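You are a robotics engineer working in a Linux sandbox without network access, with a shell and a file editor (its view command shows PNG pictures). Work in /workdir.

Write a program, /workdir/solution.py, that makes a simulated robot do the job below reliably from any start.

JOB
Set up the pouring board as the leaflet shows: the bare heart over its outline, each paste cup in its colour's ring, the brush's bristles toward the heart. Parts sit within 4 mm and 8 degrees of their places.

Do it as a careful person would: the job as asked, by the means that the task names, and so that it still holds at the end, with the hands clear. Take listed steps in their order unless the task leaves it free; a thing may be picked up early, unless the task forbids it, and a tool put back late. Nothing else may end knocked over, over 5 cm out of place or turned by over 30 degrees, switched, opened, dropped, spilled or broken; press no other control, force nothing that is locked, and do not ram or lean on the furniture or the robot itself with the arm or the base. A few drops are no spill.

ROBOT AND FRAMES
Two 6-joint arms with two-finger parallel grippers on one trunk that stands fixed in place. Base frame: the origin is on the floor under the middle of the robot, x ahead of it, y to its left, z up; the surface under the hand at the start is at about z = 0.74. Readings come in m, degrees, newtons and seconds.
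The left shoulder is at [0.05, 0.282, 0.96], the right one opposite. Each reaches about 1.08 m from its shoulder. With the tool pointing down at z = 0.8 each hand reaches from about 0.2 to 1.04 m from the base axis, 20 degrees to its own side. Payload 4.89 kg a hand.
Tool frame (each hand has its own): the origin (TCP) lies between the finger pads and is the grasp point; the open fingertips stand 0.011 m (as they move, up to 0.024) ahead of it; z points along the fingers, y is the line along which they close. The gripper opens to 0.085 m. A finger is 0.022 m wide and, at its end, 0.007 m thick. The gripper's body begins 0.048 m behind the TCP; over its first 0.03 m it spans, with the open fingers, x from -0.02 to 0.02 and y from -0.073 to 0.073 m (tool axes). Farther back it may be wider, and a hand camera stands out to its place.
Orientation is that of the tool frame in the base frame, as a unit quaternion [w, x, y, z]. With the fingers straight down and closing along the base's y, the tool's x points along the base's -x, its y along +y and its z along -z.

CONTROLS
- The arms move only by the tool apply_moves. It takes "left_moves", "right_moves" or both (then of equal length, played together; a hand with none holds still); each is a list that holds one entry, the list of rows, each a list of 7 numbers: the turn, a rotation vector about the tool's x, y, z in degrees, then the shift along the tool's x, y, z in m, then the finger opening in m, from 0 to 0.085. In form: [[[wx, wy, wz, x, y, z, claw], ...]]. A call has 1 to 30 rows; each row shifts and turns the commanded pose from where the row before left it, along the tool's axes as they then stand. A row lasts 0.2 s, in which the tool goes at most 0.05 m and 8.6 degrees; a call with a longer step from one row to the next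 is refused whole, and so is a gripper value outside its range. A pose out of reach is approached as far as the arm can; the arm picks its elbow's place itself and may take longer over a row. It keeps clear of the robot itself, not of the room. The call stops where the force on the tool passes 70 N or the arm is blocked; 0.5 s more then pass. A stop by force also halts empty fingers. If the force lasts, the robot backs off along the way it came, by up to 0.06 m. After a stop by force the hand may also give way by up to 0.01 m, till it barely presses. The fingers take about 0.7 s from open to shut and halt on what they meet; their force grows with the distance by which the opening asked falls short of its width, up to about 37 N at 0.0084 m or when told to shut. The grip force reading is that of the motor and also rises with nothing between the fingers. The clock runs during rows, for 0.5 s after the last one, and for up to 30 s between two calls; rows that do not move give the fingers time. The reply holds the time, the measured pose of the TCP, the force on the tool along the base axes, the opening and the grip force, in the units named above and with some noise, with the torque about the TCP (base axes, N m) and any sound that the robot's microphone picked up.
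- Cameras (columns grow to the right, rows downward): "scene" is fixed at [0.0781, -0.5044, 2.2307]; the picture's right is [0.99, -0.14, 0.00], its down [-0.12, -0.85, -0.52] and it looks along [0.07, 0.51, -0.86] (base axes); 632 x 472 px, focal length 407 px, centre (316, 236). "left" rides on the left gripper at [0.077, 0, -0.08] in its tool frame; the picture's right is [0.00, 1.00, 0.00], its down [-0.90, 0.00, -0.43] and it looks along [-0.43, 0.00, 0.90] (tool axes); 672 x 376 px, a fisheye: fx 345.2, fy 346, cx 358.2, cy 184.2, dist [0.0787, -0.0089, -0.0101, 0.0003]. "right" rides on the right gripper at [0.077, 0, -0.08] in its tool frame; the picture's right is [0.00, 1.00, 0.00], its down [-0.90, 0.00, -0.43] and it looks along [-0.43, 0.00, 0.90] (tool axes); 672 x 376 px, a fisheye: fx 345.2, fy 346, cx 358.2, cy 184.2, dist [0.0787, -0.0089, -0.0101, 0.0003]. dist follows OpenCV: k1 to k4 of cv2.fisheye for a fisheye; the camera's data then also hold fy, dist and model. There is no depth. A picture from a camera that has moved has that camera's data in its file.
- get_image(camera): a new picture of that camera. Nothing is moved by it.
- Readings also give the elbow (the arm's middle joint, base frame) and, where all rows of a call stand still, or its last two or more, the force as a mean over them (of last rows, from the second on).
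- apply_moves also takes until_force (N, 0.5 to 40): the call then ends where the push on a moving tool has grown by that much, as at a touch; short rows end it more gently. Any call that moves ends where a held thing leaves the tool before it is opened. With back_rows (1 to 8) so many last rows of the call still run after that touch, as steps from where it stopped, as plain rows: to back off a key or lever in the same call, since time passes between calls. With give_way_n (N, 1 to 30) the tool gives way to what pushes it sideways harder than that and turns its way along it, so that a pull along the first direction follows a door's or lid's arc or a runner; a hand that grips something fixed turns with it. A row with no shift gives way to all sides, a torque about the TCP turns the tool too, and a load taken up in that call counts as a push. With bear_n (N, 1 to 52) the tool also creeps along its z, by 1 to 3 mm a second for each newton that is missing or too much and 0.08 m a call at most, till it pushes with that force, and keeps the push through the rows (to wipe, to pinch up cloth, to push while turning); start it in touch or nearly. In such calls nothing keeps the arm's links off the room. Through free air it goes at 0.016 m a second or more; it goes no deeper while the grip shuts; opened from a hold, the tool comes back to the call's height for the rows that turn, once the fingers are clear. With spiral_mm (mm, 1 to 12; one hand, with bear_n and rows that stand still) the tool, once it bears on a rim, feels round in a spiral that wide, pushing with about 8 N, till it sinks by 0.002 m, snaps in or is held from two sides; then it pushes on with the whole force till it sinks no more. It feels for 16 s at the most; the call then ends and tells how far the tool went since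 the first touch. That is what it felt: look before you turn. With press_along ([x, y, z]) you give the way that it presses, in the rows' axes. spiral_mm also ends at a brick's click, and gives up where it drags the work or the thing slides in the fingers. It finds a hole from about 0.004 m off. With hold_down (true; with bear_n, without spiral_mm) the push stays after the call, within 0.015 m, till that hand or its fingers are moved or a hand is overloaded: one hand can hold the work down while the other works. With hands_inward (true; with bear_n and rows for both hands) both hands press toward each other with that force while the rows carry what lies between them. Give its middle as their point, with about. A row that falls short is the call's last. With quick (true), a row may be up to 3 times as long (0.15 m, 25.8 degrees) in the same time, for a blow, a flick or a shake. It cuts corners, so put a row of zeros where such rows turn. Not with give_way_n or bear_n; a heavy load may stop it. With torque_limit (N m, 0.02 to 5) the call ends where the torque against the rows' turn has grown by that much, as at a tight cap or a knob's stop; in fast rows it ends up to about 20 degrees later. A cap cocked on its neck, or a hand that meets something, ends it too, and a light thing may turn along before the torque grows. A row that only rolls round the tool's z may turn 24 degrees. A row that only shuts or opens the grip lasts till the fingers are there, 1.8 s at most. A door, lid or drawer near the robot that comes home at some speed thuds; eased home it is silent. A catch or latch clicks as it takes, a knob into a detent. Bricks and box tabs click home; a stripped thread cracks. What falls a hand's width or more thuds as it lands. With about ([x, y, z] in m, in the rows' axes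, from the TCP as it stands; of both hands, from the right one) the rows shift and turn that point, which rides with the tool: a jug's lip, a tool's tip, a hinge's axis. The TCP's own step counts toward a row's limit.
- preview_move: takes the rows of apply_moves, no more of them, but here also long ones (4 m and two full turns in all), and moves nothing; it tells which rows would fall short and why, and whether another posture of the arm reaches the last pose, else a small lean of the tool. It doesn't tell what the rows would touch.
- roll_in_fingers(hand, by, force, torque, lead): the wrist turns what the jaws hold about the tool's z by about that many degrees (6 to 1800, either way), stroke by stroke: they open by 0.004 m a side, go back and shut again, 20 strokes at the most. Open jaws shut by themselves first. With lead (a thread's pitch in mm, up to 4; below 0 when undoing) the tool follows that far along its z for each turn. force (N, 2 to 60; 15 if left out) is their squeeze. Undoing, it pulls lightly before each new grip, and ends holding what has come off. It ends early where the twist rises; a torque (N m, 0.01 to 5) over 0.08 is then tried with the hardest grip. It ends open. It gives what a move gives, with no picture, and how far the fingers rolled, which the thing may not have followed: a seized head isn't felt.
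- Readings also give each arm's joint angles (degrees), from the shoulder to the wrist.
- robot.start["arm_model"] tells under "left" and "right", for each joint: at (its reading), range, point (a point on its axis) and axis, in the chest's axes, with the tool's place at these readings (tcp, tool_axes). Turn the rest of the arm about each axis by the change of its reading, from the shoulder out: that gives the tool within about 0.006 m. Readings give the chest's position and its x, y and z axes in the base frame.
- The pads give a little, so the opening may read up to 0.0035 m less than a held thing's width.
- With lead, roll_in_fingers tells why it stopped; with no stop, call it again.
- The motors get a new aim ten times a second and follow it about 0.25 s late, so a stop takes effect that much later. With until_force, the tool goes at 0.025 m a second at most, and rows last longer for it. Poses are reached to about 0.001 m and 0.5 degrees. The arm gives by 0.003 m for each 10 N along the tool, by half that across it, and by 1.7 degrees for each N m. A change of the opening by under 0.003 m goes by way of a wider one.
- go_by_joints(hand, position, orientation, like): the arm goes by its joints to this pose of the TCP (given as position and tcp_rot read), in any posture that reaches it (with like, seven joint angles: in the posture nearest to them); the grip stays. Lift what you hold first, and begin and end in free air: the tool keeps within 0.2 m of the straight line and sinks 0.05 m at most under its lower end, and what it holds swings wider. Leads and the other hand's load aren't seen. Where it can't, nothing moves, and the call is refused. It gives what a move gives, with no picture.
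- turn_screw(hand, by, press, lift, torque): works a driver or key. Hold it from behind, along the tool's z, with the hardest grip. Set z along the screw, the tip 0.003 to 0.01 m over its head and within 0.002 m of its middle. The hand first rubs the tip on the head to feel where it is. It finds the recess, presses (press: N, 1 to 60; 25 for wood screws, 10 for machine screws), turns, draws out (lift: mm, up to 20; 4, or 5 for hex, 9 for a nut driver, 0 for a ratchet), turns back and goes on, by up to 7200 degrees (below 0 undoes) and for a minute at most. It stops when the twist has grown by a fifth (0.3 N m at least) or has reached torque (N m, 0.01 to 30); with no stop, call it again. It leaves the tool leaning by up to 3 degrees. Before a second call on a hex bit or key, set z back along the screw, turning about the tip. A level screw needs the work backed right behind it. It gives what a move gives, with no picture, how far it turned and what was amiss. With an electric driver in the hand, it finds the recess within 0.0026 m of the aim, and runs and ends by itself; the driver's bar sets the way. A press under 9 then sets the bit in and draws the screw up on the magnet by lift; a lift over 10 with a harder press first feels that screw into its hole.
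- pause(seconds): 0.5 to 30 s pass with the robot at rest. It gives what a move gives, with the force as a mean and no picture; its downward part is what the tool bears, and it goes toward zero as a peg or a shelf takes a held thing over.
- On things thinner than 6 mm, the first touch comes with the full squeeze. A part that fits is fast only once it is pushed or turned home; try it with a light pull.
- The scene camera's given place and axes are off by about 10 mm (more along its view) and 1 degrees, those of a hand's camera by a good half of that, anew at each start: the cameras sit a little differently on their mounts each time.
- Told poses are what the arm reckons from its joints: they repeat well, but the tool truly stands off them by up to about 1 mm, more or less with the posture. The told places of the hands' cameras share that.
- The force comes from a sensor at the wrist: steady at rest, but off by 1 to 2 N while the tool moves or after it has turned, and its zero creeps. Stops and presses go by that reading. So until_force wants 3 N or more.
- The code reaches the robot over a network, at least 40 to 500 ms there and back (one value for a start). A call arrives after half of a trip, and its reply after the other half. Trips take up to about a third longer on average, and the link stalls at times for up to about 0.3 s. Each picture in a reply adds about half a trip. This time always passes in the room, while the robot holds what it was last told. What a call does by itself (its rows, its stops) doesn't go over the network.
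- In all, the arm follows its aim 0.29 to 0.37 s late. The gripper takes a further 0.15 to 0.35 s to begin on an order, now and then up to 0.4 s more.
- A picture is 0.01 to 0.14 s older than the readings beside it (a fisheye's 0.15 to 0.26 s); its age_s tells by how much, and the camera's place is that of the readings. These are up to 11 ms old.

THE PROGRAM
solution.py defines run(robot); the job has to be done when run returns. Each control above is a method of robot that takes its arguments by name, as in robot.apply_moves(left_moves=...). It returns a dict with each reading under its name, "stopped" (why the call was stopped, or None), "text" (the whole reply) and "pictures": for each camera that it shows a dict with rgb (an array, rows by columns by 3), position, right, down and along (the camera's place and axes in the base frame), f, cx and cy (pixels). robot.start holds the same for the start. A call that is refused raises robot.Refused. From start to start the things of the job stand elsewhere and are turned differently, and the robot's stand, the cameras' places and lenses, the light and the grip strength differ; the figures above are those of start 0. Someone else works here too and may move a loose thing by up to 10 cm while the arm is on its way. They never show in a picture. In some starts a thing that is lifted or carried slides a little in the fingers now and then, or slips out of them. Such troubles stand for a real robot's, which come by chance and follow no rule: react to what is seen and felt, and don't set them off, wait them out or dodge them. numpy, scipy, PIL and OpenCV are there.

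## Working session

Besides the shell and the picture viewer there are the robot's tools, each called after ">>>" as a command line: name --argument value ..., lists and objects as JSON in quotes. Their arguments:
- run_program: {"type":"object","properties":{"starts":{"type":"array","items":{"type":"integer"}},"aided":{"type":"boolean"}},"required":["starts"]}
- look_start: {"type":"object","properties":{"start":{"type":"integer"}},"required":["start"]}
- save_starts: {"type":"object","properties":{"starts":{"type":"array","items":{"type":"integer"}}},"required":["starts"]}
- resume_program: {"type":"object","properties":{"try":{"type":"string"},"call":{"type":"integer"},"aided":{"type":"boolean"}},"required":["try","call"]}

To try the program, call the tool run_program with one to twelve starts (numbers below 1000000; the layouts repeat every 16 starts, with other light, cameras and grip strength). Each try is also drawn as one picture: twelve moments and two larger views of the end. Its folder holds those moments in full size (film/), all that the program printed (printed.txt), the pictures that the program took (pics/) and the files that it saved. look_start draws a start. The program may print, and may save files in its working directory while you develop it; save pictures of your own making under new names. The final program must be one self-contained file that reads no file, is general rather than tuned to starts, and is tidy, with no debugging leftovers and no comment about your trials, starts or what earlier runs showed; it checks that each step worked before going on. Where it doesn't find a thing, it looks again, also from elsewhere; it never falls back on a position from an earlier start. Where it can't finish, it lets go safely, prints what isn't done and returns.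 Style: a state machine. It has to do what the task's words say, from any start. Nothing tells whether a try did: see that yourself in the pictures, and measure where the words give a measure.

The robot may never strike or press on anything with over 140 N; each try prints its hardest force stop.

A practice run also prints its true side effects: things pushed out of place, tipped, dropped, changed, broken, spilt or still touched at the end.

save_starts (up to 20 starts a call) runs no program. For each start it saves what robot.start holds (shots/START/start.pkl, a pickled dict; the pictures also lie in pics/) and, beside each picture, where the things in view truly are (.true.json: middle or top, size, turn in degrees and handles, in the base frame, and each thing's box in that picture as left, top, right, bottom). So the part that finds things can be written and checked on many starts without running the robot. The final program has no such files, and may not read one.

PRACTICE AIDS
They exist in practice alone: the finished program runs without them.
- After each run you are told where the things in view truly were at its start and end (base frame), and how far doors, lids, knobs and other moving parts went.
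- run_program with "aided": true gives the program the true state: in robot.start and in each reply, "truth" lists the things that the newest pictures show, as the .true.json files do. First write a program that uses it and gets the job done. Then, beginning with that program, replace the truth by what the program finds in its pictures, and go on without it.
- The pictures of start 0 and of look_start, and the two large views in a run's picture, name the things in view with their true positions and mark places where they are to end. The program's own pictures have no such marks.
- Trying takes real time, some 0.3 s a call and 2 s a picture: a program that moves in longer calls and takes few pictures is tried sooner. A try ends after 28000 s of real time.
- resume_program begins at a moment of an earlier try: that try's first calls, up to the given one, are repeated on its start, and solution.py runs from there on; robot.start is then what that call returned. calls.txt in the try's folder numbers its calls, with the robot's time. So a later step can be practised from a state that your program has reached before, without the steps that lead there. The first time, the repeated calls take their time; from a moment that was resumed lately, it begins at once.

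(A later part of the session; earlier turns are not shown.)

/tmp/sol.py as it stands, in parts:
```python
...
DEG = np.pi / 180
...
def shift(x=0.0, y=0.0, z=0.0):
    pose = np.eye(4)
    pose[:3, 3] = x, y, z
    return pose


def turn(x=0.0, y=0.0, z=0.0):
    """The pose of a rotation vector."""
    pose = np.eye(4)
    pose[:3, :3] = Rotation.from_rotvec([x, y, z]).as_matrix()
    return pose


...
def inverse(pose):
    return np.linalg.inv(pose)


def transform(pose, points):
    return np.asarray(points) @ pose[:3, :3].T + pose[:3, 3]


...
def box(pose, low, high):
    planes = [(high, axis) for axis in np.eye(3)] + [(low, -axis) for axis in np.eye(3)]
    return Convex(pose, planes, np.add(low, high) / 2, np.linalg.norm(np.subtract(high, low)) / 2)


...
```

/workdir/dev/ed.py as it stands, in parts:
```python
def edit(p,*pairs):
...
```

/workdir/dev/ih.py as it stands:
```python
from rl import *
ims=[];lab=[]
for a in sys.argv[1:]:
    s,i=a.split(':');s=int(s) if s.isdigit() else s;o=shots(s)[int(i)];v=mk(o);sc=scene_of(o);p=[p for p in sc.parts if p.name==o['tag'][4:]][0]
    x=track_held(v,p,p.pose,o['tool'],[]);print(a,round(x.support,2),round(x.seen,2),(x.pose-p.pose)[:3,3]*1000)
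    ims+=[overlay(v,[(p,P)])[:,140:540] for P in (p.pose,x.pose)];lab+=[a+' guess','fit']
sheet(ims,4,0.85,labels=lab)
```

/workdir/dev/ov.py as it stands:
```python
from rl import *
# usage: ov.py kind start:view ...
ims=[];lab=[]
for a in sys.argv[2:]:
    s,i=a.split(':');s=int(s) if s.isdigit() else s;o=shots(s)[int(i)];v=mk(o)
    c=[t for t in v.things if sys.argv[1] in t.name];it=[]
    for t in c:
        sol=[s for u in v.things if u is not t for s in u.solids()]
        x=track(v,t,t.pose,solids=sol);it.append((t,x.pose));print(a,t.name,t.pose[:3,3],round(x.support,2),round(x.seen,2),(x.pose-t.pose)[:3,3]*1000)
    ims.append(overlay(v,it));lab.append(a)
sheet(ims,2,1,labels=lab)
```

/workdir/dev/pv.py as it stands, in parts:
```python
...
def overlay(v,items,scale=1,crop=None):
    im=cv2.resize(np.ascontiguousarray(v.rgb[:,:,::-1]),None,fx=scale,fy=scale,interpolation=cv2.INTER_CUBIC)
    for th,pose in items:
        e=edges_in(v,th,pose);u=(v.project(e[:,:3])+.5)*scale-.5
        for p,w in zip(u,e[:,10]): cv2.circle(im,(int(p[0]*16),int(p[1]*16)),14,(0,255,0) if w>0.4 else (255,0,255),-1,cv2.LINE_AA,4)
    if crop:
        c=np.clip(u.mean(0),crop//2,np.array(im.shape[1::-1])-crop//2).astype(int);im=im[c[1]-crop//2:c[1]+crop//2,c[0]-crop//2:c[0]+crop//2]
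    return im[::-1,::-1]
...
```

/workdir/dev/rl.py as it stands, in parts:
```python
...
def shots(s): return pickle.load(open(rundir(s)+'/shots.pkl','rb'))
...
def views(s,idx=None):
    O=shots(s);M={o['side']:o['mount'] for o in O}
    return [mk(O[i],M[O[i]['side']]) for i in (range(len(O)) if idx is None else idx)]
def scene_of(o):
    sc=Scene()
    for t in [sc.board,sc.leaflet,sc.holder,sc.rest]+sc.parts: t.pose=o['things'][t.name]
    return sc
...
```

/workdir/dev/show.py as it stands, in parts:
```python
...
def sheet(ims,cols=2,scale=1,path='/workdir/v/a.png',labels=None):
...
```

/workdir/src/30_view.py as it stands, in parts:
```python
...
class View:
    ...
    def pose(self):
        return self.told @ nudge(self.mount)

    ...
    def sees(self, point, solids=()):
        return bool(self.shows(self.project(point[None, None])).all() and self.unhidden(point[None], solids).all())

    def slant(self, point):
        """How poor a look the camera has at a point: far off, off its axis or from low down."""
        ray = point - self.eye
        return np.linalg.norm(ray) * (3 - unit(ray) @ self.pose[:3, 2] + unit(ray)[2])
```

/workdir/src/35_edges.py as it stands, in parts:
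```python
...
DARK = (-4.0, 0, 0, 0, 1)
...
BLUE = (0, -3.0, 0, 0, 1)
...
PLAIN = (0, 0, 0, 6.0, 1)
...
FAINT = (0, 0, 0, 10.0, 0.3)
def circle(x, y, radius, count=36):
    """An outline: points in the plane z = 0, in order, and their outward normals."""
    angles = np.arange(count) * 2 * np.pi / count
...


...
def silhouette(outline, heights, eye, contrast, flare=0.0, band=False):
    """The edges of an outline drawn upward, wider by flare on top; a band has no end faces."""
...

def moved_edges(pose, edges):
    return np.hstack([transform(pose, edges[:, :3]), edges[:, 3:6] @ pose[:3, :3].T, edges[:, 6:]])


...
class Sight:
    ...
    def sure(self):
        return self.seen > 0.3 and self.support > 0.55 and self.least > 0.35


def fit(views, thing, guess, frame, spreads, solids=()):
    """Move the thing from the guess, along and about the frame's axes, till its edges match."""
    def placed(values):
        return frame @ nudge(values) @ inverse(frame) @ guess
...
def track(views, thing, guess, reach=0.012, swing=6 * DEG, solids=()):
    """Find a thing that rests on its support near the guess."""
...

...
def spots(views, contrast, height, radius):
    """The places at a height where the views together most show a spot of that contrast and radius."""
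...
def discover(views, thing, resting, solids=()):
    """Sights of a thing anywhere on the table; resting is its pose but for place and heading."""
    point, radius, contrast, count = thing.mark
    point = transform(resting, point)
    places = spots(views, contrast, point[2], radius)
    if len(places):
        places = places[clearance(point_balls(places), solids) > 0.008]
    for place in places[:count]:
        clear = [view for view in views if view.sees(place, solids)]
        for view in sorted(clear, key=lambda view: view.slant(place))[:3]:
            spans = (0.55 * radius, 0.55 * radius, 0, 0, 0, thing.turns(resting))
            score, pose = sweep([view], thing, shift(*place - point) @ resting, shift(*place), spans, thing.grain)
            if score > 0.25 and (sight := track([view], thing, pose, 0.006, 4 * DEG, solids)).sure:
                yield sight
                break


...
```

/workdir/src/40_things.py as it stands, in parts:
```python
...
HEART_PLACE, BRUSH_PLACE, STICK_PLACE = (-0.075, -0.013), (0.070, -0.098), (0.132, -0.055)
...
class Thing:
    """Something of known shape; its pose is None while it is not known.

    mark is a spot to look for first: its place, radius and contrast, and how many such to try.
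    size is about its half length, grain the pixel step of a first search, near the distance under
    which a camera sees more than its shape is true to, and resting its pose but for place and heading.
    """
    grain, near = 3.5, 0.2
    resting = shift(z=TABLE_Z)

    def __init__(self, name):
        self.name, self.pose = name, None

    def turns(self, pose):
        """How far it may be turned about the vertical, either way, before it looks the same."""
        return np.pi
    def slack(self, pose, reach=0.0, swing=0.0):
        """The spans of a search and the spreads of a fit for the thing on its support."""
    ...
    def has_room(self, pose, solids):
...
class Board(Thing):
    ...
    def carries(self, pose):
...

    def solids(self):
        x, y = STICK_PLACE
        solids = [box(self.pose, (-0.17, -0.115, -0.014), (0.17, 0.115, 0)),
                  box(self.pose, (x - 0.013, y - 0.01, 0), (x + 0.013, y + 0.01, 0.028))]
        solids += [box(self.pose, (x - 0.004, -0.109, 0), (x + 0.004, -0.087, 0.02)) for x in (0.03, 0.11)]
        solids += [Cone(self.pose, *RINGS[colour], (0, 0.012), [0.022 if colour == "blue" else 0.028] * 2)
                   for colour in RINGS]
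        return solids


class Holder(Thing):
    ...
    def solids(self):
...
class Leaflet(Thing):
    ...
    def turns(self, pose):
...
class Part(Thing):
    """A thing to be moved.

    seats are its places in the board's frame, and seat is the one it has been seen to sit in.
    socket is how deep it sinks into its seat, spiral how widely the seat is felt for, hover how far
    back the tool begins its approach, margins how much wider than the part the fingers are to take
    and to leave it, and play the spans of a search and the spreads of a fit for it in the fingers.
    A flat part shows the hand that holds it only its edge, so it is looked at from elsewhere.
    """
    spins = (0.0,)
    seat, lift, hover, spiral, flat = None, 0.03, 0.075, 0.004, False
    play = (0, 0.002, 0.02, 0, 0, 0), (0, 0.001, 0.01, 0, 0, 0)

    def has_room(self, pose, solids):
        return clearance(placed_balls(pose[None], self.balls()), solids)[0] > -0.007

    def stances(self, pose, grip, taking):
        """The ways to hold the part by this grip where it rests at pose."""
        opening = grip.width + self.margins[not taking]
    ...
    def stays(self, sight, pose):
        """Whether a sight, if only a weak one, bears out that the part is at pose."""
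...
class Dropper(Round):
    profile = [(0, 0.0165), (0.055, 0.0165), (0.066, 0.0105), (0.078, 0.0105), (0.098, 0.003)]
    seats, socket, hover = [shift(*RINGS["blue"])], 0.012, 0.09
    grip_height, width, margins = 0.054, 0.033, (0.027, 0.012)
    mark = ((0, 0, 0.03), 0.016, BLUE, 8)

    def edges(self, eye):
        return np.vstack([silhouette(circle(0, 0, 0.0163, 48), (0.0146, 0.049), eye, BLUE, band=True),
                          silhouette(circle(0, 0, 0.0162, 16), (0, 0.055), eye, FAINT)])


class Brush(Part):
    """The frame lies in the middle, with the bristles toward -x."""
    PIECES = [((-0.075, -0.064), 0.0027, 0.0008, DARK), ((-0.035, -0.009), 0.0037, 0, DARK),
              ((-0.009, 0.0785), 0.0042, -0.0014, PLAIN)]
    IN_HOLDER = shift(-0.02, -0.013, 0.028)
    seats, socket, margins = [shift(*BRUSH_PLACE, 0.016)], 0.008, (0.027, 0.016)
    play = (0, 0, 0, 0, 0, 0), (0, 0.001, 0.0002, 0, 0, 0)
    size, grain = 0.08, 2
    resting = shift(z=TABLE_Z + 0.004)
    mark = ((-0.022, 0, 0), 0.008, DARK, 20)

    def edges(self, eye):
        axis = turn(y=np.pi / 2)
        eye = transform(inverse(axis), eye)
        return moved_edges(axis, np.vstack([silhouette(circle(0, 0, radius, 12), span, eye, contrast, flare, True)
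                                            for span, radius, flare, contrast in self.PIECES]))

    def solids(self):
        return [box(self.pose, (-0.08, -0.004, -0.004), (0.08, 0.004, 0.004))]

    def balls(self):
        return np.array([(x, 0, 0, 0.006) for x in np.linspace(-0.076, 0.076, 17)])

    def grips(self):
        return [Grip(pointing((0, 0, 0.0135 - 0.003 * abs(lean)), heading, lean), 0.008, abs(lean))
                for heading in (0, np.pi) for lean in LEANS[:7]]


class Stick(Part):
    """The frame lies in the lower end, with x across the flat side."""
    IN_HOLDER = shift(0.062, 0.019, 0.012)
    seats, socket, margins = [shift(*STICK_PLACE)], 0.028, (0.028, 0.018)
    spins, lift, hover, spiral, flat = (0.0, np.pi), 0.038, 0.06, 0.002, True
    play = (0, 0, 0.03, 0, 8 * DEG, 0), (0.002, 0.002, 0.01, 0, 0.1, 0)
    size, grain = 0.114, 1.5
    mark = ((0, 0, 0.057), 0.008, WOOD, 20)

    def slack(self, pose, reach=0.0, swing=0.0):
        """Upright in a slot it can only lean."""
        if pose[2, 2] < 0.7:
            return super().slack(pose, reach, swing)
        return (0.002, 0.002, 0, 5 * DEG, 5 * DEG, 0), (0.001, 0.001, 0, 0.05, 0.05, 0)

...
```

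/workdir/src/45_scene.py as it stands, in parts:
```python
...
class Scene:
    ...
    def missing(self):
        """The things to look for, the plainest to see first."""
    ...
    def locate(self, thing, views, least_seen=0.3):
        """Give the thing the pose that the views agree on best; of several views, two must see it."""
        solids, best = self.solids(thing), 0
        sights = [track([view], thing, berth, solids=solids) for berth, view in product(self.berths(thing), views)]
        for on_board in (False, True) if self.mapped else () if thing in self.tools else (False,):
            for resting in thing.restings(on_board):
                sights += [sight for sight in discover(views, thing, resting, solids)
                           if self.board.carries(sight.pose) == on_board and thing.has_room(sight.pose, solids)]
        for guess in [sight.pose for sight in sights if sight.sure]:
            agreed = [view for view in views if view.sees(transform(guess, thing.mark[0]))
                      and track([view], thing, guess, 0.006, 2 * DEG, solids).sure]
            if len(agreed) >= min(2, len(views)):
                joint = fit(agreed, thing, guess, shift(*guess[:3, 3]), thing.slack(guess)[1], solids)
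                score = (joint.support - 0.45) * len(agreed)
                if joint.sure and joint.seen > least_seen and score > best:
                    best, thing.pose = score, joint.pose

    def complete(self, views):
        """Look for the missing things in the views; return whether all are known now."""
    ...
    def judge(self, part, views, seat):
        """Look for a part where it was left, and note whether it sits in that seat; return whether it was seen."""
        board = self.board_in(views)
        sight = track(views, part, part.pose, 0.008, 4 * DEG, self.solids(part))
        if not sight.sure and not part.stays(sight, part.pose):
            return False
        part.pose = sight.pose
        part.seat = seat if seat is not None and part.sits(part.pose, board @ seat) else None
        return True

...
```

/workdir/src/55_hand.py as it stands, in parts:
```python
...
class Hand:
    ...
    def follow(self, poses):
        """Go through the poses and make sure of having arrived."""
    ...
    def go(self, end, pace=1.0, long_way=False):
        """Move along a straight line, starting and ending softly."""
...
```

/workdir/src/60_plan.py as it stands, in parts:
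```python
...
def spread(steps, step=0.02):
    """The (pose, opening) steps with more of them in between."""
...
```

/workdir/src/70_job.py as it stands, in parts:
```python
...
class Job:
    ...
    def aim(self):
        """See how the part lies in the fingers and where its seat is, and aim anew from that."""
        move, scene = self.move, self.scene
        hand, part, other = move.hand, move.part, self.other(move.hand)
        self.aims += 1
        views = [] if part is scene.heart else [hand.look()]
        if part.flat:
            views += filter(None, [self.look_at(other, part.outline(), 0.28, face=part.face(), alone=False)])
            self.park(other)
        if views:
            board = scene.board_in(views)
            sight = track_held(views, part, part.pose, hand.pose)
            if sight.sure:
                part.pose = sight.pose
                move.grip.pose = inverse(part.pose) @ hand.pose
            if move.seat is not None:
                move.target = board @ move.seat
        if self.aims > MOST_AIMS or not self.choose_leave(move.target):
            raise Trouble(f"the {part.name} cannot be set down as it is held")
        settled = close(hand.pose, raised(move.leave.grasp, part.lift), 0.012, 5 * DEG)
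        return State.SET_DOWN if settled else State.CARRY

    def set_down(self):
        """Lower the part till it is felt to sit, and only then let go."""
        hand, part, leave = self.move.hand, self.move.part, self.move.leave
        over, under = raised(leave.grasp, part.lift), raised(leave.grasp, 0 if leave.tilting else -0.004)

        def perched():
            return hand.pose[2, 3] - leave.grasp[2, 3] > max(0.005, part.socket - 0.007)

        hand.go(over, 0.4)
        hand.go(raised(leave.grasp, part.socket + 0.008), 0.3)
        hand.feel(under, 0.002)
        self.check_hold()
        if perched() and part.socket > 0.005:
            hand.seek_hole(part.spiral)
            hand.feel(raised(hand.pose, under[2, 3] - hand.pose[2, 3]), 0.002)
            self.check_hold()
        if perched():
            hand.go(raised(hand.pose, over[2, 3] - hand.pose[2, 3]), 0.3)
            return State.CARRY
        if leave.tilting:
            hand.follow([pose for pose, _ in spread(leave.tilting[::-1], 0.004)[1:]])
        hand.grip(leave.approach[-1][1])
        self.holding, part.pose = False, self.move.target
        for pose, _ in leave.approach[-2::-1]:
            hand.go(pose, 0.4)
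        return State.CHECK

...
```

```bash
cd /workdir/dev && python score.py '014*'; for s in 53 58 59 62 63; do echo == $s; grep -n "!!\|STOP\|SOUND" ../runs/014_start$s/log.txt | cut -c1-200; sed -n '/plan.*dropper/,$p' ../runs/014_start$s/log.txt | cut -c1-220; done; cat ../runs/014_start61/log.txt
```

```text
014_start53 ok  ris 0.6 0.6 0.8 2.0 | plyw 1.0/0° | silv 0.3 | gold 0.3 | red  0.9 | drop 1.0 | dabb 1.3/0° | stir 3.1/t4
014_start58 ok  ris 0.0 0.0 1.0 1.0 | plyw 1.4/0° | silv 0.0 | gold 1.0 | red  1.0 | drop 1.0 | dabb 1.0/0° | stir 2.0/t2
014_start59 ok  ris 0.7 1.2 0.3 0.3 | plyw 0.6/0° | silv 0.9 | gold 0.6 | red  1.3 | drop 1.6 | dabb 2.4/0° | stir 3.9/t5
014_start61 BAD ris 248.8 229.4 315.4 276.1 | plyw 216.3/1° | silv 353.5 | gold 255.7 | red  281.0 | drop 314.4 | dabb 404.5/1° | stir 388.1/t2
014_start62 ok  ris 1.5 0.6 0.2 1.1 | plyw 1.7/0° | silv 0.3 | gold 2.0 | red  1.3 | drop 1.5 | dabb 1.8/-1° | stir 2.4/t4
014_start63 ok  ris 0.5 0.5 0.3 0.6 | plyw 1.5/0° | silv 0.1 | gold 0.7 | red  1.1 | drop 0.3 | dabb 0.8/0° | stir 3.0/t3
== 53
56:   STOP stopped in row 2 (right hand): it sank and bears again, or is held from two sides; the commanded pose is now the measured one 8, 0.0003] | chest position: [-0.0002, -0.0001, 0.9602] | chest
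plan c235 v56 t456 cpu1 dropper right lean 0,0 cost 0.4  from [ 0.907 -0.151  0.74 ]
  approach c246 v59 t480 cpu0 err [0.4 0.2 0. ] tilt 0.0/0 0.78/1.00/0.8mm/0.0 0.87/1.00/0.2mm/0.0 0.87/1.00/0.5mm/0.0
  grasp c248 v59 t484 cpu0 gap 0.0327
  aim c252 v60 t490 cpu0 err [-0.5  1.7  1.7] tilt 0.5/1 B[0.5 0.1] 0.97/0.63/1.6mm/0.0
   STOP stopped in row 2 (right hand): it sank and bears again, or is held from two sides; the commanded pose is now the measured one 8, 0.0003] | chest position: [-0.0002, -0.0001, 0.9602] | chest axes: [[1.0, -0.0001, 
  set_down c260 v60 t512 cpu0  feel True [ 0.1  0.5 12.8] feel True [-1.  -1.2  2.2]
  check c261 v61 t512 cpu0 err [0.3 0.9 0. ] tilt 0.0/0 seat True off 1.6 B[ 0.  -0.9] 0.62/0.96/1.6mm/0.0
plan c261 v61 t512 cpu0 brush left lean 0,0 cost 2.4  from [0.512 0.517 0.768]
  approach c272 v64 t535 cpu0 err [-1.2  0.4  0. ] tilt 0.0/18 yaw -0.4 0.78/0.94/0.9mm/0.0 0.81/0.94/0.1mm/0.1 0.75/0.75/0.4mm/0.0
  grasp c274 v64 t539 cpu0 gap 0.0072
  aim c278 v65 t546 cpu0 err [-0.1  1.   0.6] tilt 0.4/18 yaw 0.2 B[-0.5 -1.1] 0.73/0.31/0.2mm/0.0
  set_down c284 v65 t556 cpu0  feel True [-0.3 -0.2  0.6]
  check c285 v66 t556 cpu0 err [-1.5  1.1  0. ] tilt 0.0/18 yaw 0.2 seat True off 0.6 B[-1.1 -0.5] 0.80/0.94/0.6mm/0.1
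plan c285 v66 t556 cpu0 stir stick left lean 0,0 cost 1.0  from [0.546 0.437 0.752]
  approach c294 v69 t568 cpu0 err [-0.9  1.4 -0. ] tilt 0.7/2 yaw -0.3 0.96/0.70/0.5mm/1.1 0.98/0.80/0.1mm/0.1 1.00/0.80/1.9mm/1.6
  grasp c296 v69 t571 cpu0 gap 0.0019
  aim c306 v71 t592 cpu1 err [-0.   1.2  0.7] tilt 0.0/2 yaw 0.1 B[-0.7 -0.9] 0.86(0.78)/0.50/1.4mm/0.1
  set_down c312 v71 t604 cpu0  feel True [-0.5 -0.1  0.7]
  check c317 v73 t613 cpu1 err [-1.   0.2 -0.2] tilt 4.5/4 yaw -0.1 seat True off 3.3 B[-1.  -0.9] 0.87(0.85)/0.70/1.3mm/4.5
plan c317 v73 t613 cpu0 
inspect c328 v75 t640 cpu1  B[-1. -1.] 0.99/1.00/0.8mm/0.3 B[-1. -1.] 0.97/0.93/1.4mm/0.0 B[ 0.1 -0.9] 0.92/0.78/0.9mm/0.0 B[-1. -1.] 0.98/0.92/1.9mm/0.0 B[ 0.1 -0.9] 0.59/0.96/0.4mm/0.0 B[ 0.1 -0.9] 0.71/1.00/1.1mm/0.6 
  finish c330 v75 t645 cpu0 
== 58
43:   STOP stopped in row 11 (right hand): the held thing left the tool; the commanded pose is now the measured one 
44:!! carry c206 v49 Trouble('the right arm fell short (stopped in row 11 (right hand): the held thing left the tool; the commanded pose is now the measured one)') err [-0.4 -1.   0.5] tilt 0.0/0
plan c257 v61 t568 cpu1 dropper right lean 0,0 cost 0.1  from [ 0.76 -0.27  0.74]
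  approach c266 v64 t585 cpu0 err [-0.1 -0.7  0. ] tilt 0.0/0 0.77/1.00/0.8mm/0.0 0.87/1.00/0.3mm/0.0 0.89/1.00/0.2mm/0.0
  grasp c268 v64 t590 cpu0 gap 0.0325
  aim c272 v65 t596 cpu0 err [ 0.2 -0.8  0.3] tilt 0.4/1 B[-0.3 -0.5] 0.98/0.65/5.0mm/0.0
  set_down c278 v65 t608 cpu0  feel True [ 0.4 -0.   0.4]
  check c279 v66 t608 cpu0 err [-0.4 -0.9 -0. ] tilt 0.0/0 seat True off 0.5 B[-0.5 -0.3] 0.60/0.96/0.5mm/0.0
plan c279 v66 t608 cpu0 brush left lean 0,0 cost 2.5  from [0.598 0.389 0.768]
  approach c290 v69 t634 cpu0 err [ 0.3 -0.   0. ] tilt 0.0/18 yaw 0.3 0.81/0.94/0.7mm/0.3 0.78/0.94/0.1mm/0.0 0.75/0.85/0.2mm/0.1
  grasp c292 v69 t639 cpu0 gap 0.0073
  aim c296 v70 t647 cpu0 err [ 0.5 -0.3 -0. ] tilt 0.1/31 yaw 0.5 B[0.3 0.2] 0.71/0.43/0.3mm/0.0
  set_down c302 v70 t659 cpu0  feel True [-0.6 -0.3 -0.6]
  check c303 v71 t659 cpu0 err [ 0.6 -0.3  0. ] tilt 0.0/18 yaw 0.1 seat True off 1.3 B[0.1 0.5] 0.83/0.96/1.3mm/0.0
plan c303 v71 t659 cpu0 stir stick left lean 0,0 cost 1.0  from [0.637 0.312 0.752]
  approach c312 v74 t674 cpu0 err [ 0.2  1.  -0.1] tilt 2.4/2 yaw 0.7 0.98/0.70/0.1mm/0.8 0.97/0.70/0.1mm/1.1 0.96/0.70/0.2mm/1.3
  grasp c314 v74 t678 cpu0 gap 0.002
  aim c325 v76 t704 cpu0 err [0.8 0.  0.1] tilt 0.8/2 yaw -0.2 B[0.3 0.2] 0.94(0.91)/0.49/1.1mm/0.9
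  set_down c331 v76 t718 cpu0  feel True [-0.6 -1.   0.3]
  check c336 v78 t728 cpu0 err [ 0.5  0.2 -0. ] tilt 2.2/2 yaw -0.1 seat True off 1.5 B[0.1 0.4] 0.83(0.78)/0.70/0.7mm/2.2
plan c336 v78 t728 cpu0 
inspect c347 v80 t759 cpu1  B[0.  0.1] 1.00/1.00/0.2mm/0.0 B[-0.2 -0.5] 0.97/0.98/1.0mm/0.0 B[-0.2 -0.6] 0.92/0.92/1.4mm/0.0 B[-0.2 -0.6] 0.94/0.89/0.7mm/0.0 B[-0.2 -0.6] 0.43/0.96/1.2mm/0.0 B[-0.2 -0.6] 0.82/0.86/1.6mm/
  finish c349 v80 t767 cpu0 
== 59
plan c232 v56 t546 cpu2 dropper right lean 0,0 cost 0.1  from [ 0.678 -0.053  0.74 ]
  approach c241 v59 t564 cpu0 err [-0.6 -0.1  0. ] tilt 0.0/0 0.79/1.00/0.5mm/0.0 0.86/1.00/0.2mm/0.0 0.86/1.00/0.3mm/0.0
  grasp c243 v59 t569 cpu0 gap 0.0324
  aim c247 v60 t577 cpu0 err [-0.3 -0.5  0.4] tilt 0.2/0 B[-0.8  0.9] 0.97/0.64/0.7mm/0.0
  set_down c253 v60 t590 cpu0  feel True [-0.   0.4  0.8]
  check c259 v63 t603 cpu1 err [-1.2 -0.2 -0. ] tilt 0.0/0 seat True off 0.8 B[-0.8  0.9] 0.41/1.00/11.3mm/0.0 B[-0.1  0.6] 0.35/0.96/2.7mm/0.0 B[-0.3  0.8] 0.62/0.96/0.8mm/0.0
plan c259 v63 t603 cpu0 brush left lean 0,0 cost 2.5  from [0.628 0.403 0.768]
  approach c271 v66 t633 cpu0 err [ 0.4 -1.8  0. ] tilt 0.0/18 yaw 0.2 0.76/0.97/2.1mm/0.1 0.79/0.97/0.5mm/0.1 0.80/0.90/0.6mm/0.2
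  grasp c273 v66 t637 cpu0 gap 0.0072
  aim c277 v67 t647 cpu0 err [-2.  -0.8  0.2] tilt 0.0/18 yaw -0.1 B[ 0.4 -0.3] 0.56/0.47/0.4mm/0.0
  set_down c283 v67 t660 cpu0  feel True [ 0.3 -0.3 -0. ]
  check c284 v68 t660 cpu0 err [-0.5 -0.5  0. ] tilt 0.0/18 yaw 0.4 seat True off 2.1 B[ 0.7 -0.5] 0.70/0.94/2.1mm/0.2
plan c284 v68 t660 cpu0 stir stick left lean 0,0 cost 1.0  from [0.674 0.329 0.752]
  approach c293 v71 t678 cpu0 err [ 0.4 -0.6 -0.2] tilt 4.2/2 yaw 0.5 0.97/0.70/0.2mm/1.4 0.95/0.70/0.2mm/0.1 0.96/0.80/0.1mm/0.1
  grasp c295 v71 t683 cpu0 gap 0.002
  aim c304 v73 t710 cpu1 err [ 0.2 -0.4  0.5] tilt 3.0/2 yaw -179.9 B[ 0.5 -0.7] 0.94(0.93)/0.51/1.9mm/2.9
  set_down c310 v73 t724 cpu0  feel True [0.5 0.2 1. ]
  check c318 v76 t745 cpu1 err [-0.6 -0.9 -0.3] tilt 5.4/5 yaw 0.1 seat True off 3.2 B[ 0.6 -0.4] 0.88(0.87)/0.70/1.7mm/5.1 B[ 0.6 -0.4] 0.83(0.80)/0.70/0.4mm/0.3
plan c318 v76 t745 cpu0 
inspect c329 v78 t777 cpu1  B[ 0.4 -0.4] 0.98/0.85/0.1mm/0.2 B[ 0.4 -0.4] 0.97/0.93/1.9mm/0.0 B[0.2 0.8] 0.82/0.95/0.6mm/0.0 B[0.2 0.8] 0.95/0.93/0.3mm/0.0 B[ 0.4 -0.5] 0.42/0.97/4.9mm/0.0 B[0.2 0.8] 0.52/0.95/0.9mm/0.0 
  finish c331 v78 t784 cpu0 
== 62
plan c239 v56 t535 cpu2 dropper right lean 0,0 cost 0.2  from [ 0.769 -0.205  0.74 ]
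  approach c250 v59 t563 cpu0 err [ 1.5 -1.1  0. ] tilt 0.0/0 0.80/1.00/0.9mm/0.0 0.86/1.00/0.4mm/0.0 0.88/1.00/0.6mm/0.0
  grasp c252 v59 t568 cpu0 gap 0.0328
  aim c256 v60 t574 cpu0 err [ 1.9 -0.3 -0.1] tilt 0.2/0 B[0.7 0.3] 0.99/0.64/0.6mm/0.0
  set_down c262 v60 t587 cpu0  feel True [-0.2  0.3  0.3]
  check c263 v61 t587 cpu0 err [ 2.  -0.7 -0. ] tilt 0.0/0 seat True off 0.5 B[0.8 0. ] 0.63/0.96/0.5mm/0.0
plan c263 v61 t587 cpu0 brush right lean 0,0 cost 2.7  from [0.474 0.373 0.768]
  approach c272 v64 t604 cpu0 err [ 2.2 -0.5  0. ] tilt 0.0/18 yaw 0.0 0.81/0.97/1.3mm/0.0 0.82/0.97/0.7mm/0.0 0.81/0.89/1.0mm/0.1
  grasp c274 v64 t608 cpu0 gap 0.0071
  aim c278 v65 t618 cpu0 err [ 0.5 -1.2 -0.6] tilt 0.2/19 yaw -0.6 B[-1.1 -0.2] 0.78/0.40/0.3mm/0.0
  set_down c284 v65 t630 cpu0  feel True [ 0.3  0.4 -0.3]
  check c285 v66 t630 cpu0 err [ 1.1 -1.4  0. ] tilt 0.0/18 yaw 0.1 seat True off 0.6 B[-0.5 -0.3] 0.80/0.97/0.6mm/0.3
plan c285 v66 t630 cpu0 stir stick right lean 0,0 cost 1.0  from [0.51  0.294 0.752]
  approach c294 v69 t645 cpu0 err [ 1.5 -1.6 -0.1] tilt 3.0/2 yaw 0.5 0.96/0.70/0.6mm/0.6 0.97/0.70/0.1mm/0.1 0.97/0.70/0.4mm/0.2
  grasp c296 v69 t650 cpu0 gap 0.0021
  aim c306 v71 t676 cpu1 err [ 2.5 -1.   0.1] tilt 3.4/2 yaw 179.4 B[ 1.1 -0.1] 0.92(0.92)/0.50/3.5mm/3.1
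  set_down c312 v71 t689 cpu0  feel True [ 0.5 -0.1  5.3]
  check c317 v73 t699 cpu1 err [ 1.5 -0.7 -0.1] tilt 3.0/4 yaw -179.5 seat True off 2.1 B[1.  0.1] 0.85(0.82)/0.70/1.0mm/3.0
plan c317 v73 t699 cpu0 
inspect c325 v75 t719 cpu1  B[0.5 0.1] 0.99/1.00/0.9mm/0.0 B[-0.2 -0.2] 0.96/0.93/1.8mm/0.0 B[-0.2 -0.2] 0.99/0.28/0.4mm/0.0 B[-0.2 -0.2] 0.98/0.85/0.4mm/0.0 B[-0.2 -0.2] 0.45/0.97/2.7mm/0.0 B[0.4 0.2] 0.73/0.87/2.5mm/0.
plan c325 v75 t719 cpu0 stir stick left lean 0,0 cost 0.8  from [0.712 0.035 0.754]
  approach c334 v78 t735 cpu0 err [-0.2 -0.3 -0. ] tilt 1.3/4 yaw -179.5 0.98/0.70/0.1mm/3.0 0.97/0.70/0.2mm/0.6 0.96/0.70/0.1mm/0.6
  grasp c336 v78 t739 cpu0 gap 0.0021
  aim c343 v80 t756 cpu1 err [ 0.2 -0.7  3.3] tilt 2.6/4 yaw 179.9 B[-0.2  0.1] 0.95(0.93)/0.48/3.4mm/2.5
  set_down c349 v80 t768 cpu0  feel True [ 0.1 -0.   3.3]
  check c354 v82 t778 cpu1 err [ 1.1 -0.4 -0.1] tilt 3.0/4 yaw 179.5 seat True off 3.1 B[-0.3  0.3] 0.82(0.75)/0.67/0.6mm/3.0
plan c354 v82 t778 cpu0 
inspect c364 v84 t808 cpu1  B[0.5 0.3] 1.00/1.00/0.2mm/0.0 B[-0.  -0.1] 0.97/0.93/0.1mm/0.0 B[-0.  -0.1] 0.99/0.28/0.0mm/0.0 B[-0.  -0.1] 0.98/0.85/0.1mm/0.0 B[-0.  -0.1] 0.48/0.97/5.8mm/0.0 B[0.5 0.3] 0.70/0.87/0.1mm/0.
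  finish c366 v84 t815 cpu0 
== 63
46:plan c222 v51 t470 cpu2 red paste cup right lean 42,42 cost 1.3 STOP from [ 1.082 -0.196  0.74 ]
plan c269 v61 t562 cpu1 dropper right lean 0,0 cost 0.3  from [ 0.752 -0.231  0.74 ]
  approach c281 v64 t588 cpu0 err [-0.2  0.8  0. ] tilt 0.0/0 0.82/1.00/0.9mm/0.0 0.89/1.00/0.1mm/0.0 0.89/1.00/0.3mm/0.0
  grasp c283 v64 t592 cpu0 gap 0.0323
  aim c287 v65 t598 cpu0 err [-1.4  0.5  1.3] tilt 0.2/0 B[-0.2  0.6] 0.98/0.64/0.5mm/0.0
  set_down c293 v65 t610 cpu0  feel True [-0.3  0.3  1.1]
  check c294 v66 t610 cpu0 err [-1.2  0.8 -0. ] tilt 0.0/0 seat True off 0.5 B[-0.2  0.7] 0.66/0.96/0.5mm/0.0
plan c294 v66 t610 cpu0 brush left lean 0,0 cost 2.4  from [0.606 0.315 0.768]
  approach c306 v69 t634 cpu0 err [-0.4  0.3  0. ] tilt 0.0/18 yaw 0.3 0.83/0.94/1.0mm/0.9 0.81/0.94/0.5mm/0.0 0.83/0.75/0.4mm/0.0
  grasp c308 v69 t638 cpu0 gap 0.0072
  aim c312 v70 t647 cpu0 err [1.1 0.9 0.7] tilt 0.4/20 yaw 0.4 B[1.1 0.5] 0.71/0.31/0.4mm/0.0
  set_down c318 v70 t658 cpu0  feel True [0.1 0.1 0.3]
  check c319 v71 t658 cpu0 err [ 0.2  0.3 -0. ] tilt 0.0/18 yaw 0.3 seat True off 0.6 B[0.7 0.7] 0.78/0.97/0.6mm/0.0
plan c319 v71 t658 cpu0 stir stick left lean 0,0 cost 1.0  from [0.661 0.248 0.752]
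  approach c328 v74 t670 cpu0 err [-0.9  1.8 -0. ] tilt 0.9/2 yaw 0.7 0.94/0.80/0.3mm/1.3 0.98/0.70/0.6mm/0.3 0.94/0.80/2.4mm/2.2
  grasp c330 v74 t674 cpu0 gap 0.0019
  aim c340 v76 t698 cpu1 err [0.6 1.1 1.3] tilt 0.1/2 yaw -0.6 B[0.9 0.5] 0.85(0.76)/0.46/2.1mm/0.1
  set_down c346 v76 t710 cpu0  feel True [-0.2 -0.5  1.8]
  check c351 v78 t718 cpu0 err [ 0.8  1.1 -0.1] tilt 3.2/3 yaw -0.8 seat True off 2.0 B[1.  0.8] 0.80(0.74)/0.75/1.1mm/3.2
plan c351 v78 t718 cpu0 
inspect c361 v80 t748 cpu1  B[-0.1 -0.1] 0.95/1.00/0.2mm/0.0 B[-0.5 -0.1] 0.92/0.92/0.6mm/0.0 B[-0.5 -0.1] 0.98/0.91/0.8mm/0.0 B[-0.5 -0.1] 0.98/0.84/1.0mm/0.0 B[-0.5 -0.1] 0.55/0.95/0.3mm/0.0 B[-0.5 -0.1] 0.79/0.95/1.8m
  finish c363 v80 t755 cpu0 
  survey c14 v6 t31 cpu10 
  calibrate c44 v16 t112 cpu8 16 views [array([  6.094,   3.644,   3.921,  -4.766, -13.086,   1.301]), array([ 5.166,  1.843,  1.406,  2.066, -2.607, -1.816])]
search c118 v34 t339 cpu26 34 views
  finish c120 v34 t347 cpu0 
```

```bash
cd /workdir/dev && cat > d1.py <<'EOF'
from rl import *
V=views(61);sc=scene_of(V[-1].o)
d=[t for v in V for t in v.things if t.name=='dropper'][0];print(d.pose[:3,3],{k:(None if p is None else p[:3,3]) for k,p in V[-1].o['things'].items()})
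sol=sc.solids(sc.dropper);ims=[];lab=[]
pt=transform(d.pose,d.mark[0]);pl=spots(V[:16],d.mark[2],pt[2],d.mark[1]);dd=np.linalg.norm(pl-pt,axis=1);print('rank',dd.argmin(),dd.min())
for i,v in enumerate(V):
    if v.sees(pt):
        s=track([v],d,d.pose,0.006,solids=sol);print(i,round(s.support,2),round(s.seen,2),(s.pose-d.pose)[:2,3]*1000,round(v.slant(pt),2),v.sees(pt,sol))
        ims.append(overlay(v,[(d,d.pose)],3,240));lab.append(f'{i} {s.support:.2f}')
sheet(ims[:18],6,1,labels=lab)
EOF
python d1.py; cat > d2.py <<'EOF'
from rl import *
import os
for d in sorted(glob.glob('/workdir/runs/01[234]*')):
    O=shots(os.path.basename(d));T=O[-1]['things']
    if T['stir stick'] is None: continue
    P=inverse(T['board']@shift(*STICK_PLACE))@T['stir stick']
    if np.linalg.norm(P[:3,3])<0.02: print(d[-11:],'foot',P[:2,3]*1000,'lean',P[:2,2]/DEG,'mid',transform(P,(0,0,.057))[:2]*1000)
EOF
python d2.py
```

```text
[ 0.455 -0.156  0.74 ] {'board': array([0.741, 0.107, 0.754]), 'leaflet': array([0.884, 0.123, 0.74 ]), 'brush holder': array([0.541, 0.41 , 0.74 ]), "heart's rest": array([0.789, 0.393, 0.74 ]), 'riser cup 1': array([ 0.75 , -0.138,  0.74 ]), 'riser cup 2': array([0.486, 0.116, 0.74 ]), 'riser cup 3': array([ 0.629, -0.192,  0.74 ]), 'riser cup 4': array([ 0.937, -0.215,  0.74 ]), 'heart': array([0.784, 0.393, 0.775]), 'silver paste cup': array([ 0.622, -0.287,  0.74 ]), 'gold paste cup': array([ 0.569, -0.112,  0.74 ]), 'red paste cup': array([ 0.763, -0.233,  0.74 ]), 'dropper': None, 'brush': array([0.528, 0.429, 0.768]), 'stir stick': array([0.559, 0.347, 0.752])}
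rank 0 0.011513277359443843
0 0.61 1.0 [-0.831 -1.347] 0.43 True
2 0.8 1.0 [-0.686 -0.517] 0.74 True
6 0.72 1.0 [-5.943 -5.136] 0.89 True
13 0.83 0.96 [ 0.02  -0.431] 0.85 True
17 0.83 0.96 [ 0.208 -0.227] 0.88 True
19 0.34 1.0 [-0.88  -0.225] 0.3 True
20 0.88 0.68 [-0.008 -0.177] 0.74 True
25 0.8 1.0 [0.363 0.293] 0.56 True
28 0.67 1.0 [-0.379 -0.047] 0.3 True
012_start33 foot [-0.471  0.215] lean [-0.505 -0.251] mid [-0.973 -0.034]
012_start36 foot [-0.093  0.174] lean [2.809 0.392] mid [2.702 0.564]
012_start37 foot [0.941 0.234] lean [-1.751  0.174] mid [-0.8    0.407]
013_start39 foot [-0.235 -1.212] lean [1.853 1.274] mid [1.608 0.056]
013_start40 foot [ 0.011 -0.861] lean [0.212 0.169] mid [ 0.222 -0.693]
013_start41 foot [0.019 0.522] lean [-0.867  0.461] mid [-0.843  0.981]
013_start44 foot [-0.25  -0.303] lean [0.396 0.021] mid [ 0.144 -0.282]
013_start46 foot [-0.057 -1.111] lean [ 0.087 -2.638] mid [ 0.03  -3.735]
013_start47 foot [0.019 0.835] lean [-2.689 -1.324] mid [-2.656 -0.482]
014_start53 foot [-0.452 -1.528] lean [4.477 0.16 ] mid [ 4.002 -1.369]
014_start58 foot [-0.916 -0.059] lean [2.148 0.082] mid [1.222 0.022]
014_start59 foot [1.666 0.516] lean [-5.391 -0.079] mid [-3.698  0.438]
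014_start62 foot [-0.13   0.706] lean [3.004 0.071] mid [2.859 0.777]
014_start63 foot [-1.641  1.034] lean [3.141 0.257] mid [1.484 1.29 ]
```

View /workdir/v/a.png

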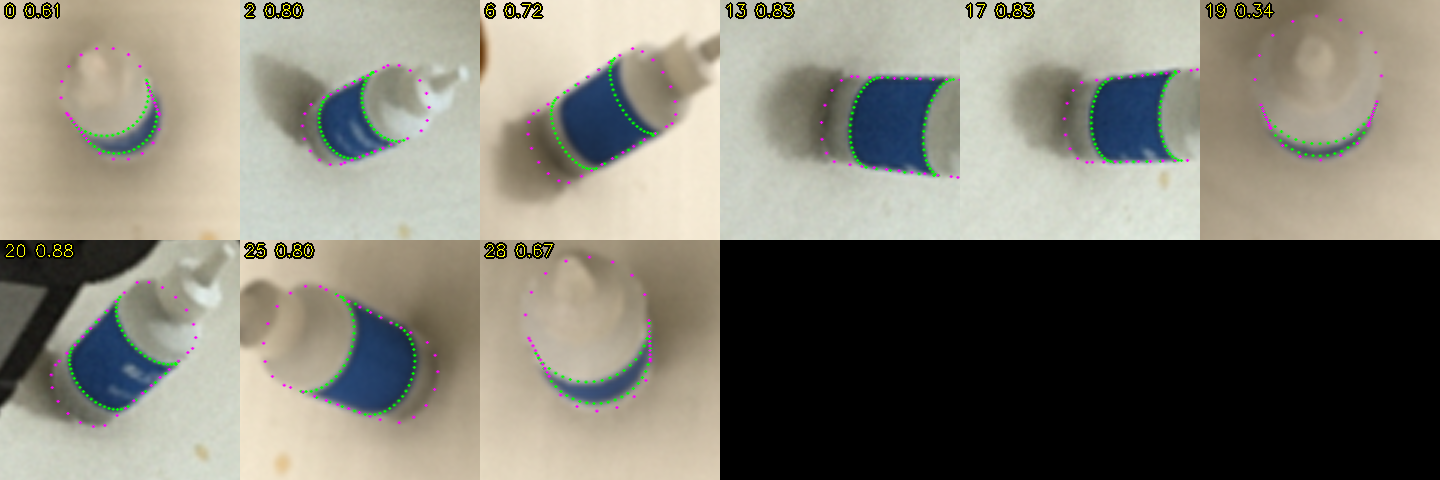

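```bash
cd /workdir && python - <<'EOF'
import sys;sys.path.insert(0,'dev')
from ed import edit
edit('35_edges.py',
('spans = (0.55 * radius, 0.55 * radius, 0, 0, 0, thing.turns(resting))','spans = (thing.stray * radius, thing.stray * radius, 0, 0, 0, thing.turns(resting))'),
('''def moved_edges(pose, edges):''','''def shaft(pieces, eye, count=12):
    """The edges of round pieces along the z axis, each given by its heights, radii and contrast."""
    return np.vstack([silhouette(circle(0, 0, radii[0], count), heights, eye, contrast, radii[1] - radii[0], True)
                      for heights, radii, contrast in pieces])


def moved_edges(pose, edges):'''))
edit('40_things.py',
('''    mark is a spot to look for first: its place, radius and contrast, and how many such to try.
''','''    mark is a spot to look for first: its place, radius and contrast, and how many such to try;
    stray is by how many radii that spot may seem off its place.
'''),
('grain, near = 3.5, 0.2','grain, near, stray = 3.5, 0.2, 0.55'),
(('    mark = ((0, 0, 0.03), 0.016, BLUE, 8)','class Brush'),'''    mark, stray = ((0, 0, 0.03), 0.016, BLUE, 8), 1.3

    def edges(self, eye):
        """The label's lower edge counts for little, as the blue ring may lie against it."""
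        label = shaft([((0.0146, 0.049), (0.0163, 0.0163), BLUE)], eye, 48)
        label[label[:, 2] < 0.015, 10] = 0.3
        return np.vstack([label, silhouette(circle(0, 0, 0.0162, 16), (0, 0.055), eye, FAINT)])


'''),
('''    PIECES = [((-0.075, -0.064), 0.0027, 0.0008, DARK), ((-0.035, -0.009), 0.0037, 0, DARK),
              ((-0.009, 0.0785), 0.0042, -0.0014, PLAIN)]
''','''    PIECES = [((-0.075, -0.064), (0.0027, 0.0035), DARK), ((-0.035, -0.009), (0.0037, 0.0037), DARK),
              ((-0.009, 0.0785), (0.0042, 0.0028), PLAIN)]
'''),
(('        eye = transform(inverse(axis), eye)\n        return moved_edges(axis, np.vstack','    def solids(self):\n        return [box(self.pose, (-0.08, -0.004'),'''        return moved_edges(axis, shaft(self.PIECES, transform(inverse(axis), eye)))

'''),
('''    A flat part shows the hand that holds it only its edge, so it is looked at from elsewhere.
''','''    A flat part shows the hand that holds it only its edge, so it is looked at from elsewhere.
    nestle is a last small move of the part in its seat, before the fingers open.
'''),
('seat, lift, hover, spiral, flat = None, 0.03, 0.075, 0.004, False','seat, nestle, lift, hover, spiral, flat = None, None, 0.03, 0.075, 0.004, False'),
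('''    """The frame lies in the lower end, with x across the flat side."""
''','''    """The frame lies in the lower end, with x across the flat side.

    Its round end cannot stand, so it is left leaning on one end of the slot with its foot close by.
    """
    nestle = shift(0.0012, 0, 0.0007) @ turn(y=1.2 * DEG)
'''))
edit('70_job.py',
('''        if leave.tilting:
            hand.follow([pose for pose, _ in spread(leave.tilting[::-1], 0.004)[1:]])
''','''        if leave.tilting:
            hand.follow([pose for pose, _ in spread(leave.tilting[::-1], 0.004)[1:]])
        if part.nestle is not None:
            hand.go(self.move.target @ part.nestle @ inverse(self.move.target) @ hand.pose, 0.04)
'''))
EOF
cd dev; sed -i 's/track(v,/track([v],/g' t6.py ov.py sv.py; sed -i 's/track_held(v,p,p.pose,o\[.tool.\],\[\])/track_held([v],p,p.pose,o["tool"])/' ih.py; cat t6.py; python - <<'EOF'
from rl import *
V=views(61,range(16));sc=scene_of(V[-1].o);sc.complete(V);print([t.name for t in sc.missing()],sc.dropper.pose[:3,3])
ims=[]
for s in (53,59):
    O=shots(s);I=[i for i,o in enumerate(O) if o['tag'] in('aim stir stick','check stir stick')][:4]
    for v in views(s,I):
        sc=scene_of(v.o);ims.append(overlay(v,[(sc.tools[1],sc.tools[1].pose)],2.5,460))
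sheet(ims,4,0.9)
EOF
```

```text
# tracking statistics per kind of part on logged runs
from rl import *
import os,collections
R=collections.defaultdict(lambda:([],[]));rng=np.random.default_rng(0)
kinds=sys.argv[2].split(',') if len(sys.argv)>2 else None
for d in sorted(glob.glob('/workdir/runs/'+sys.argv[1])):
    d=os.path.basename(d)
    if d=='012_start35': continue
    O=shots(d)
    for i,o in enumerate(O):
        st,*nm=o['tag'].split()
        if st not in('approach','check','inspect') or not o['truth']: continue
        if kinds and st!='inspect' and not any(k in o['tag'] for k in kinds): continue
        v=mk(o)
        for t in v.things:
            if not isinstance(t,Part) or kinds and not any(k in t.name for k in kinds): continue
            if st=='inspect' and isinstance(t,Riser): continue
            if st!='inspect' and not(t.name.split()[0] in o['tag'] and np.linalg.norm(t.pose[:3,3]-o['pose'][:3,3])<0.22): continue
            sol=[s for u in v.things if u is not t for s in u.solids()]
            if isinstance(t,Stick): t.pose=o['things']['stir stick']
            s=track([v],t,shift(*rng.normal(0,0.0015,2),0)@t.pose,solids=sol);k=t.name.split()[0]
            if s.seen>0.15: R[k][0].append((s.support,s.seen,apart(s.pose,t.pose)*1000,int(d.split('start')[1]),i))
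            s=track([v],t,shift(*rng.uniform(0.03,0.07)*unit(np.r_[rng.normal(0,1,2),0]))@t.pose,solids=sol)
            if s.seen>0.15: R[k][1].append(s.support)
for k,(p,n) in R.items():
    p=np.array(p)
    print(k,len(p),'pos',np.percentile(p[:,0],[0,2,5,20,50]),'err',np.percentile(p[:,2],[50,90,98,100]),'neg',np.percentile(n,[50,90,98,100]))
    print('   worst',[(int(a[3]),int(a[4]),float(round(a[0],2))) for a in p[np.argsort(p[:,0])[:5]]],[(int(a[3]),int(a[4]),float(round(a[2],1))) for a in p[np.argsort(-p[:,2])[:3]]])Traceback (most recent call last):
  File "<stdin>", line 2, in <module>
TypeError: 'NoneType' object is not subscriptable
```

```bash
cd /workdir/dev; python - <<'EOF'
from rl import *
V=views(61,range(16));sc=scene_of(V[-1].o);print([t.name for t in sc.missing()]);sc.complete(V);print([t.name for t in sc.missing()])
sc=scene_of(shots(61)[-1]);sc.complete(V);print([t.name for t in sc.missing()],sc.dropper.pose)
ims=[]
for s in (53,59):
    O=shots(s);I=[i for i,o in enumerate(O) if o['tag'] in('aim stir stick','check stir stick')][:4]
    for v in views(s,I):
        sc=scene_of(v.o);ims.append(overlay(v,[(sc.tools[1],sc.tools[1].pose)],2.5,460))
sheet(ims,4,0.9)
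EOF
```

```text
['heart', 'brush holder', 'red paste cup', 'gold paste cup', 'silver paste cup', 'dropper', 'riser cup 1', 'riser cup 2', 'riser cup 3', 'riser cup 4', 'brush', 'stir stick']
['dropper']
['dropper'] None
```

```bash
cd /workdir/dev; python - <<'EOF'
from rl import *
V=views(61,range(16));sc=scene_of(shots(61)[-1]);d=sc.dropper;sol=sc.solids(d)
print(spots(V,d.mark[2],0.77,d.mark[1])[:4])
for s in discover(V,d,d.resting,sol):
    print(s, d.has_room(s.pose,sol), sc.board.carries(s.pose))
    g=s.pose;A=[]
    for i,v in enumerate(V):
        if v.sees(transform(g,d.mark[0])):
            x=track([v],d,g,0.006,2*DEG,sol);print(i,x.support,x.seen,(x.pose-g)[:2,3]*1000)
            if x.sure: A.append(v)
    print(fit(A,d,g,shift(*g[:3,3]),d.slack(g)[1],sol))
EOF
```

```text
[[ 0.459 -0.145  0.77 ]
 [ 0.641  0.692  0.77 ]
 [ 0.71   0.697  0.77 ]
 [ 0.753 -0.028  0.77 ]]
Sight(pose=array([[ 1.   ,  0.   ,  0.   ,  0.454],
       [ 0.   ,  1.   ,  0.   , -0.156],
       [ 0.   ,  0.   ,  1.   ,  0.74 ],
       [ 0.   ,  0.   ,  0.   ,  1.   ]]), seen=np.float64(1.0000000199600798), support=np.float64(0.7343838099094583), least=np.float64(0.7343838099094583)) True False
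0 0.5217775537919231 1.0000000210526314 [-0.098 -1.101]
2 0.7358853326261262 1.0000000199600798 [-0.002  0.004]
6 0.6777575218481138 1.000000019455253 [-4.576 -4.291]
13 0.7818672674850632 0.9461078043912174 [1.1   0.041]
Sight(pose=array([[ 1.   ,  0.   ,  0.   ,  0.454],
       [ 0.   ,  1.   ,  0.   , -0.157],
       [ 0.   ,  0.   ,  1.   ,  0.74 ],
       [ 0.   ,  0.   ,  0.   ,  1.   ]]), seen=np.float64(0.982189993403694), support=np.float64(0.5759829983770143), least=np.float64(0.2788634797341035))
```

```bash
cd /workdir && python - <<'EOF'
import sys;sys.path.insert(0,'dev')
from ed import edit
edit('35_edges.py',
('''        return self.seen > 0.3 and self.support > 0.55 and self.least > 0.35
''','''        return self.seen > 0.3 and self.support > 0.55

    @property
    def unanimous(self):
        return self.sure and self.least > 0.4
'''))
edit('45_scene.py',('if not sight.sure and not part.stays(sight, part.pose):','if not sight.unanimous and not part.stays(sight, part.pose):'),
('''                if joint.sure and joint.seen > least_seen and score > best:''','''                if joint.seen > least_seen and score > best:'''),
('solids, best = self.solids(thing), 0\n','solids, best = self.solids(thing), 0.1\n'))
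edit('70_job.py',('''            if sight.sure:
                part.pose = sight.pose
                move.grip''','''            if sight.unanimous:
                part.pose = sight.pose
                move.grip'''))
EOF
cd dev; python t6.py '01[234]*' dropper,dabbing,brush;  python - <<'EOF'
from rl import *
V=views(61,range(16));sc=scene_of(shots(61)[-1]);sc.complete(V);print([t.name for t in sc.missing()],sc.dropper.pose)
EOF
cd ..; python dev/build.py dev/spy.py
```

```text
dropper 110 pos [0.137 0.246 0.489 0.566 0.72 ] err [ 0.978  2.401 12.294 12.909] neg [0.079 0.261 0.488 0.825]
   worst [(42, 68, 0.14), (42, 67, 0.22), (42, 66, 0.23), (42, 65, 0.31), (43, 65, 0.44)] [(43, 65, 12.9), (42, 68, 12.8), (53, 60, 12.5)]
brush 107 pos [0.693 0.698 0.704 0.77  0.805] err [0.927 1.743 2.2   2.484] neg [0.215 0.47  0.603 0.653]
   worst [(46, 91, 0.69), (62, 74, 0.7), (46, 84, 0.7), (53, 74, 0.7), (59, 67, 0.7)] [(37, 103, 2.5), (46, 62, 2.4), (62, 61, 2.2)]
[] [[ 1.     0.     0.     0.454]
 [ 0.     1.     0.    -0.157]
 [ 0.     0.     1.     0.74 ]
 [ 0.     0.     0.     1.   ]]
```

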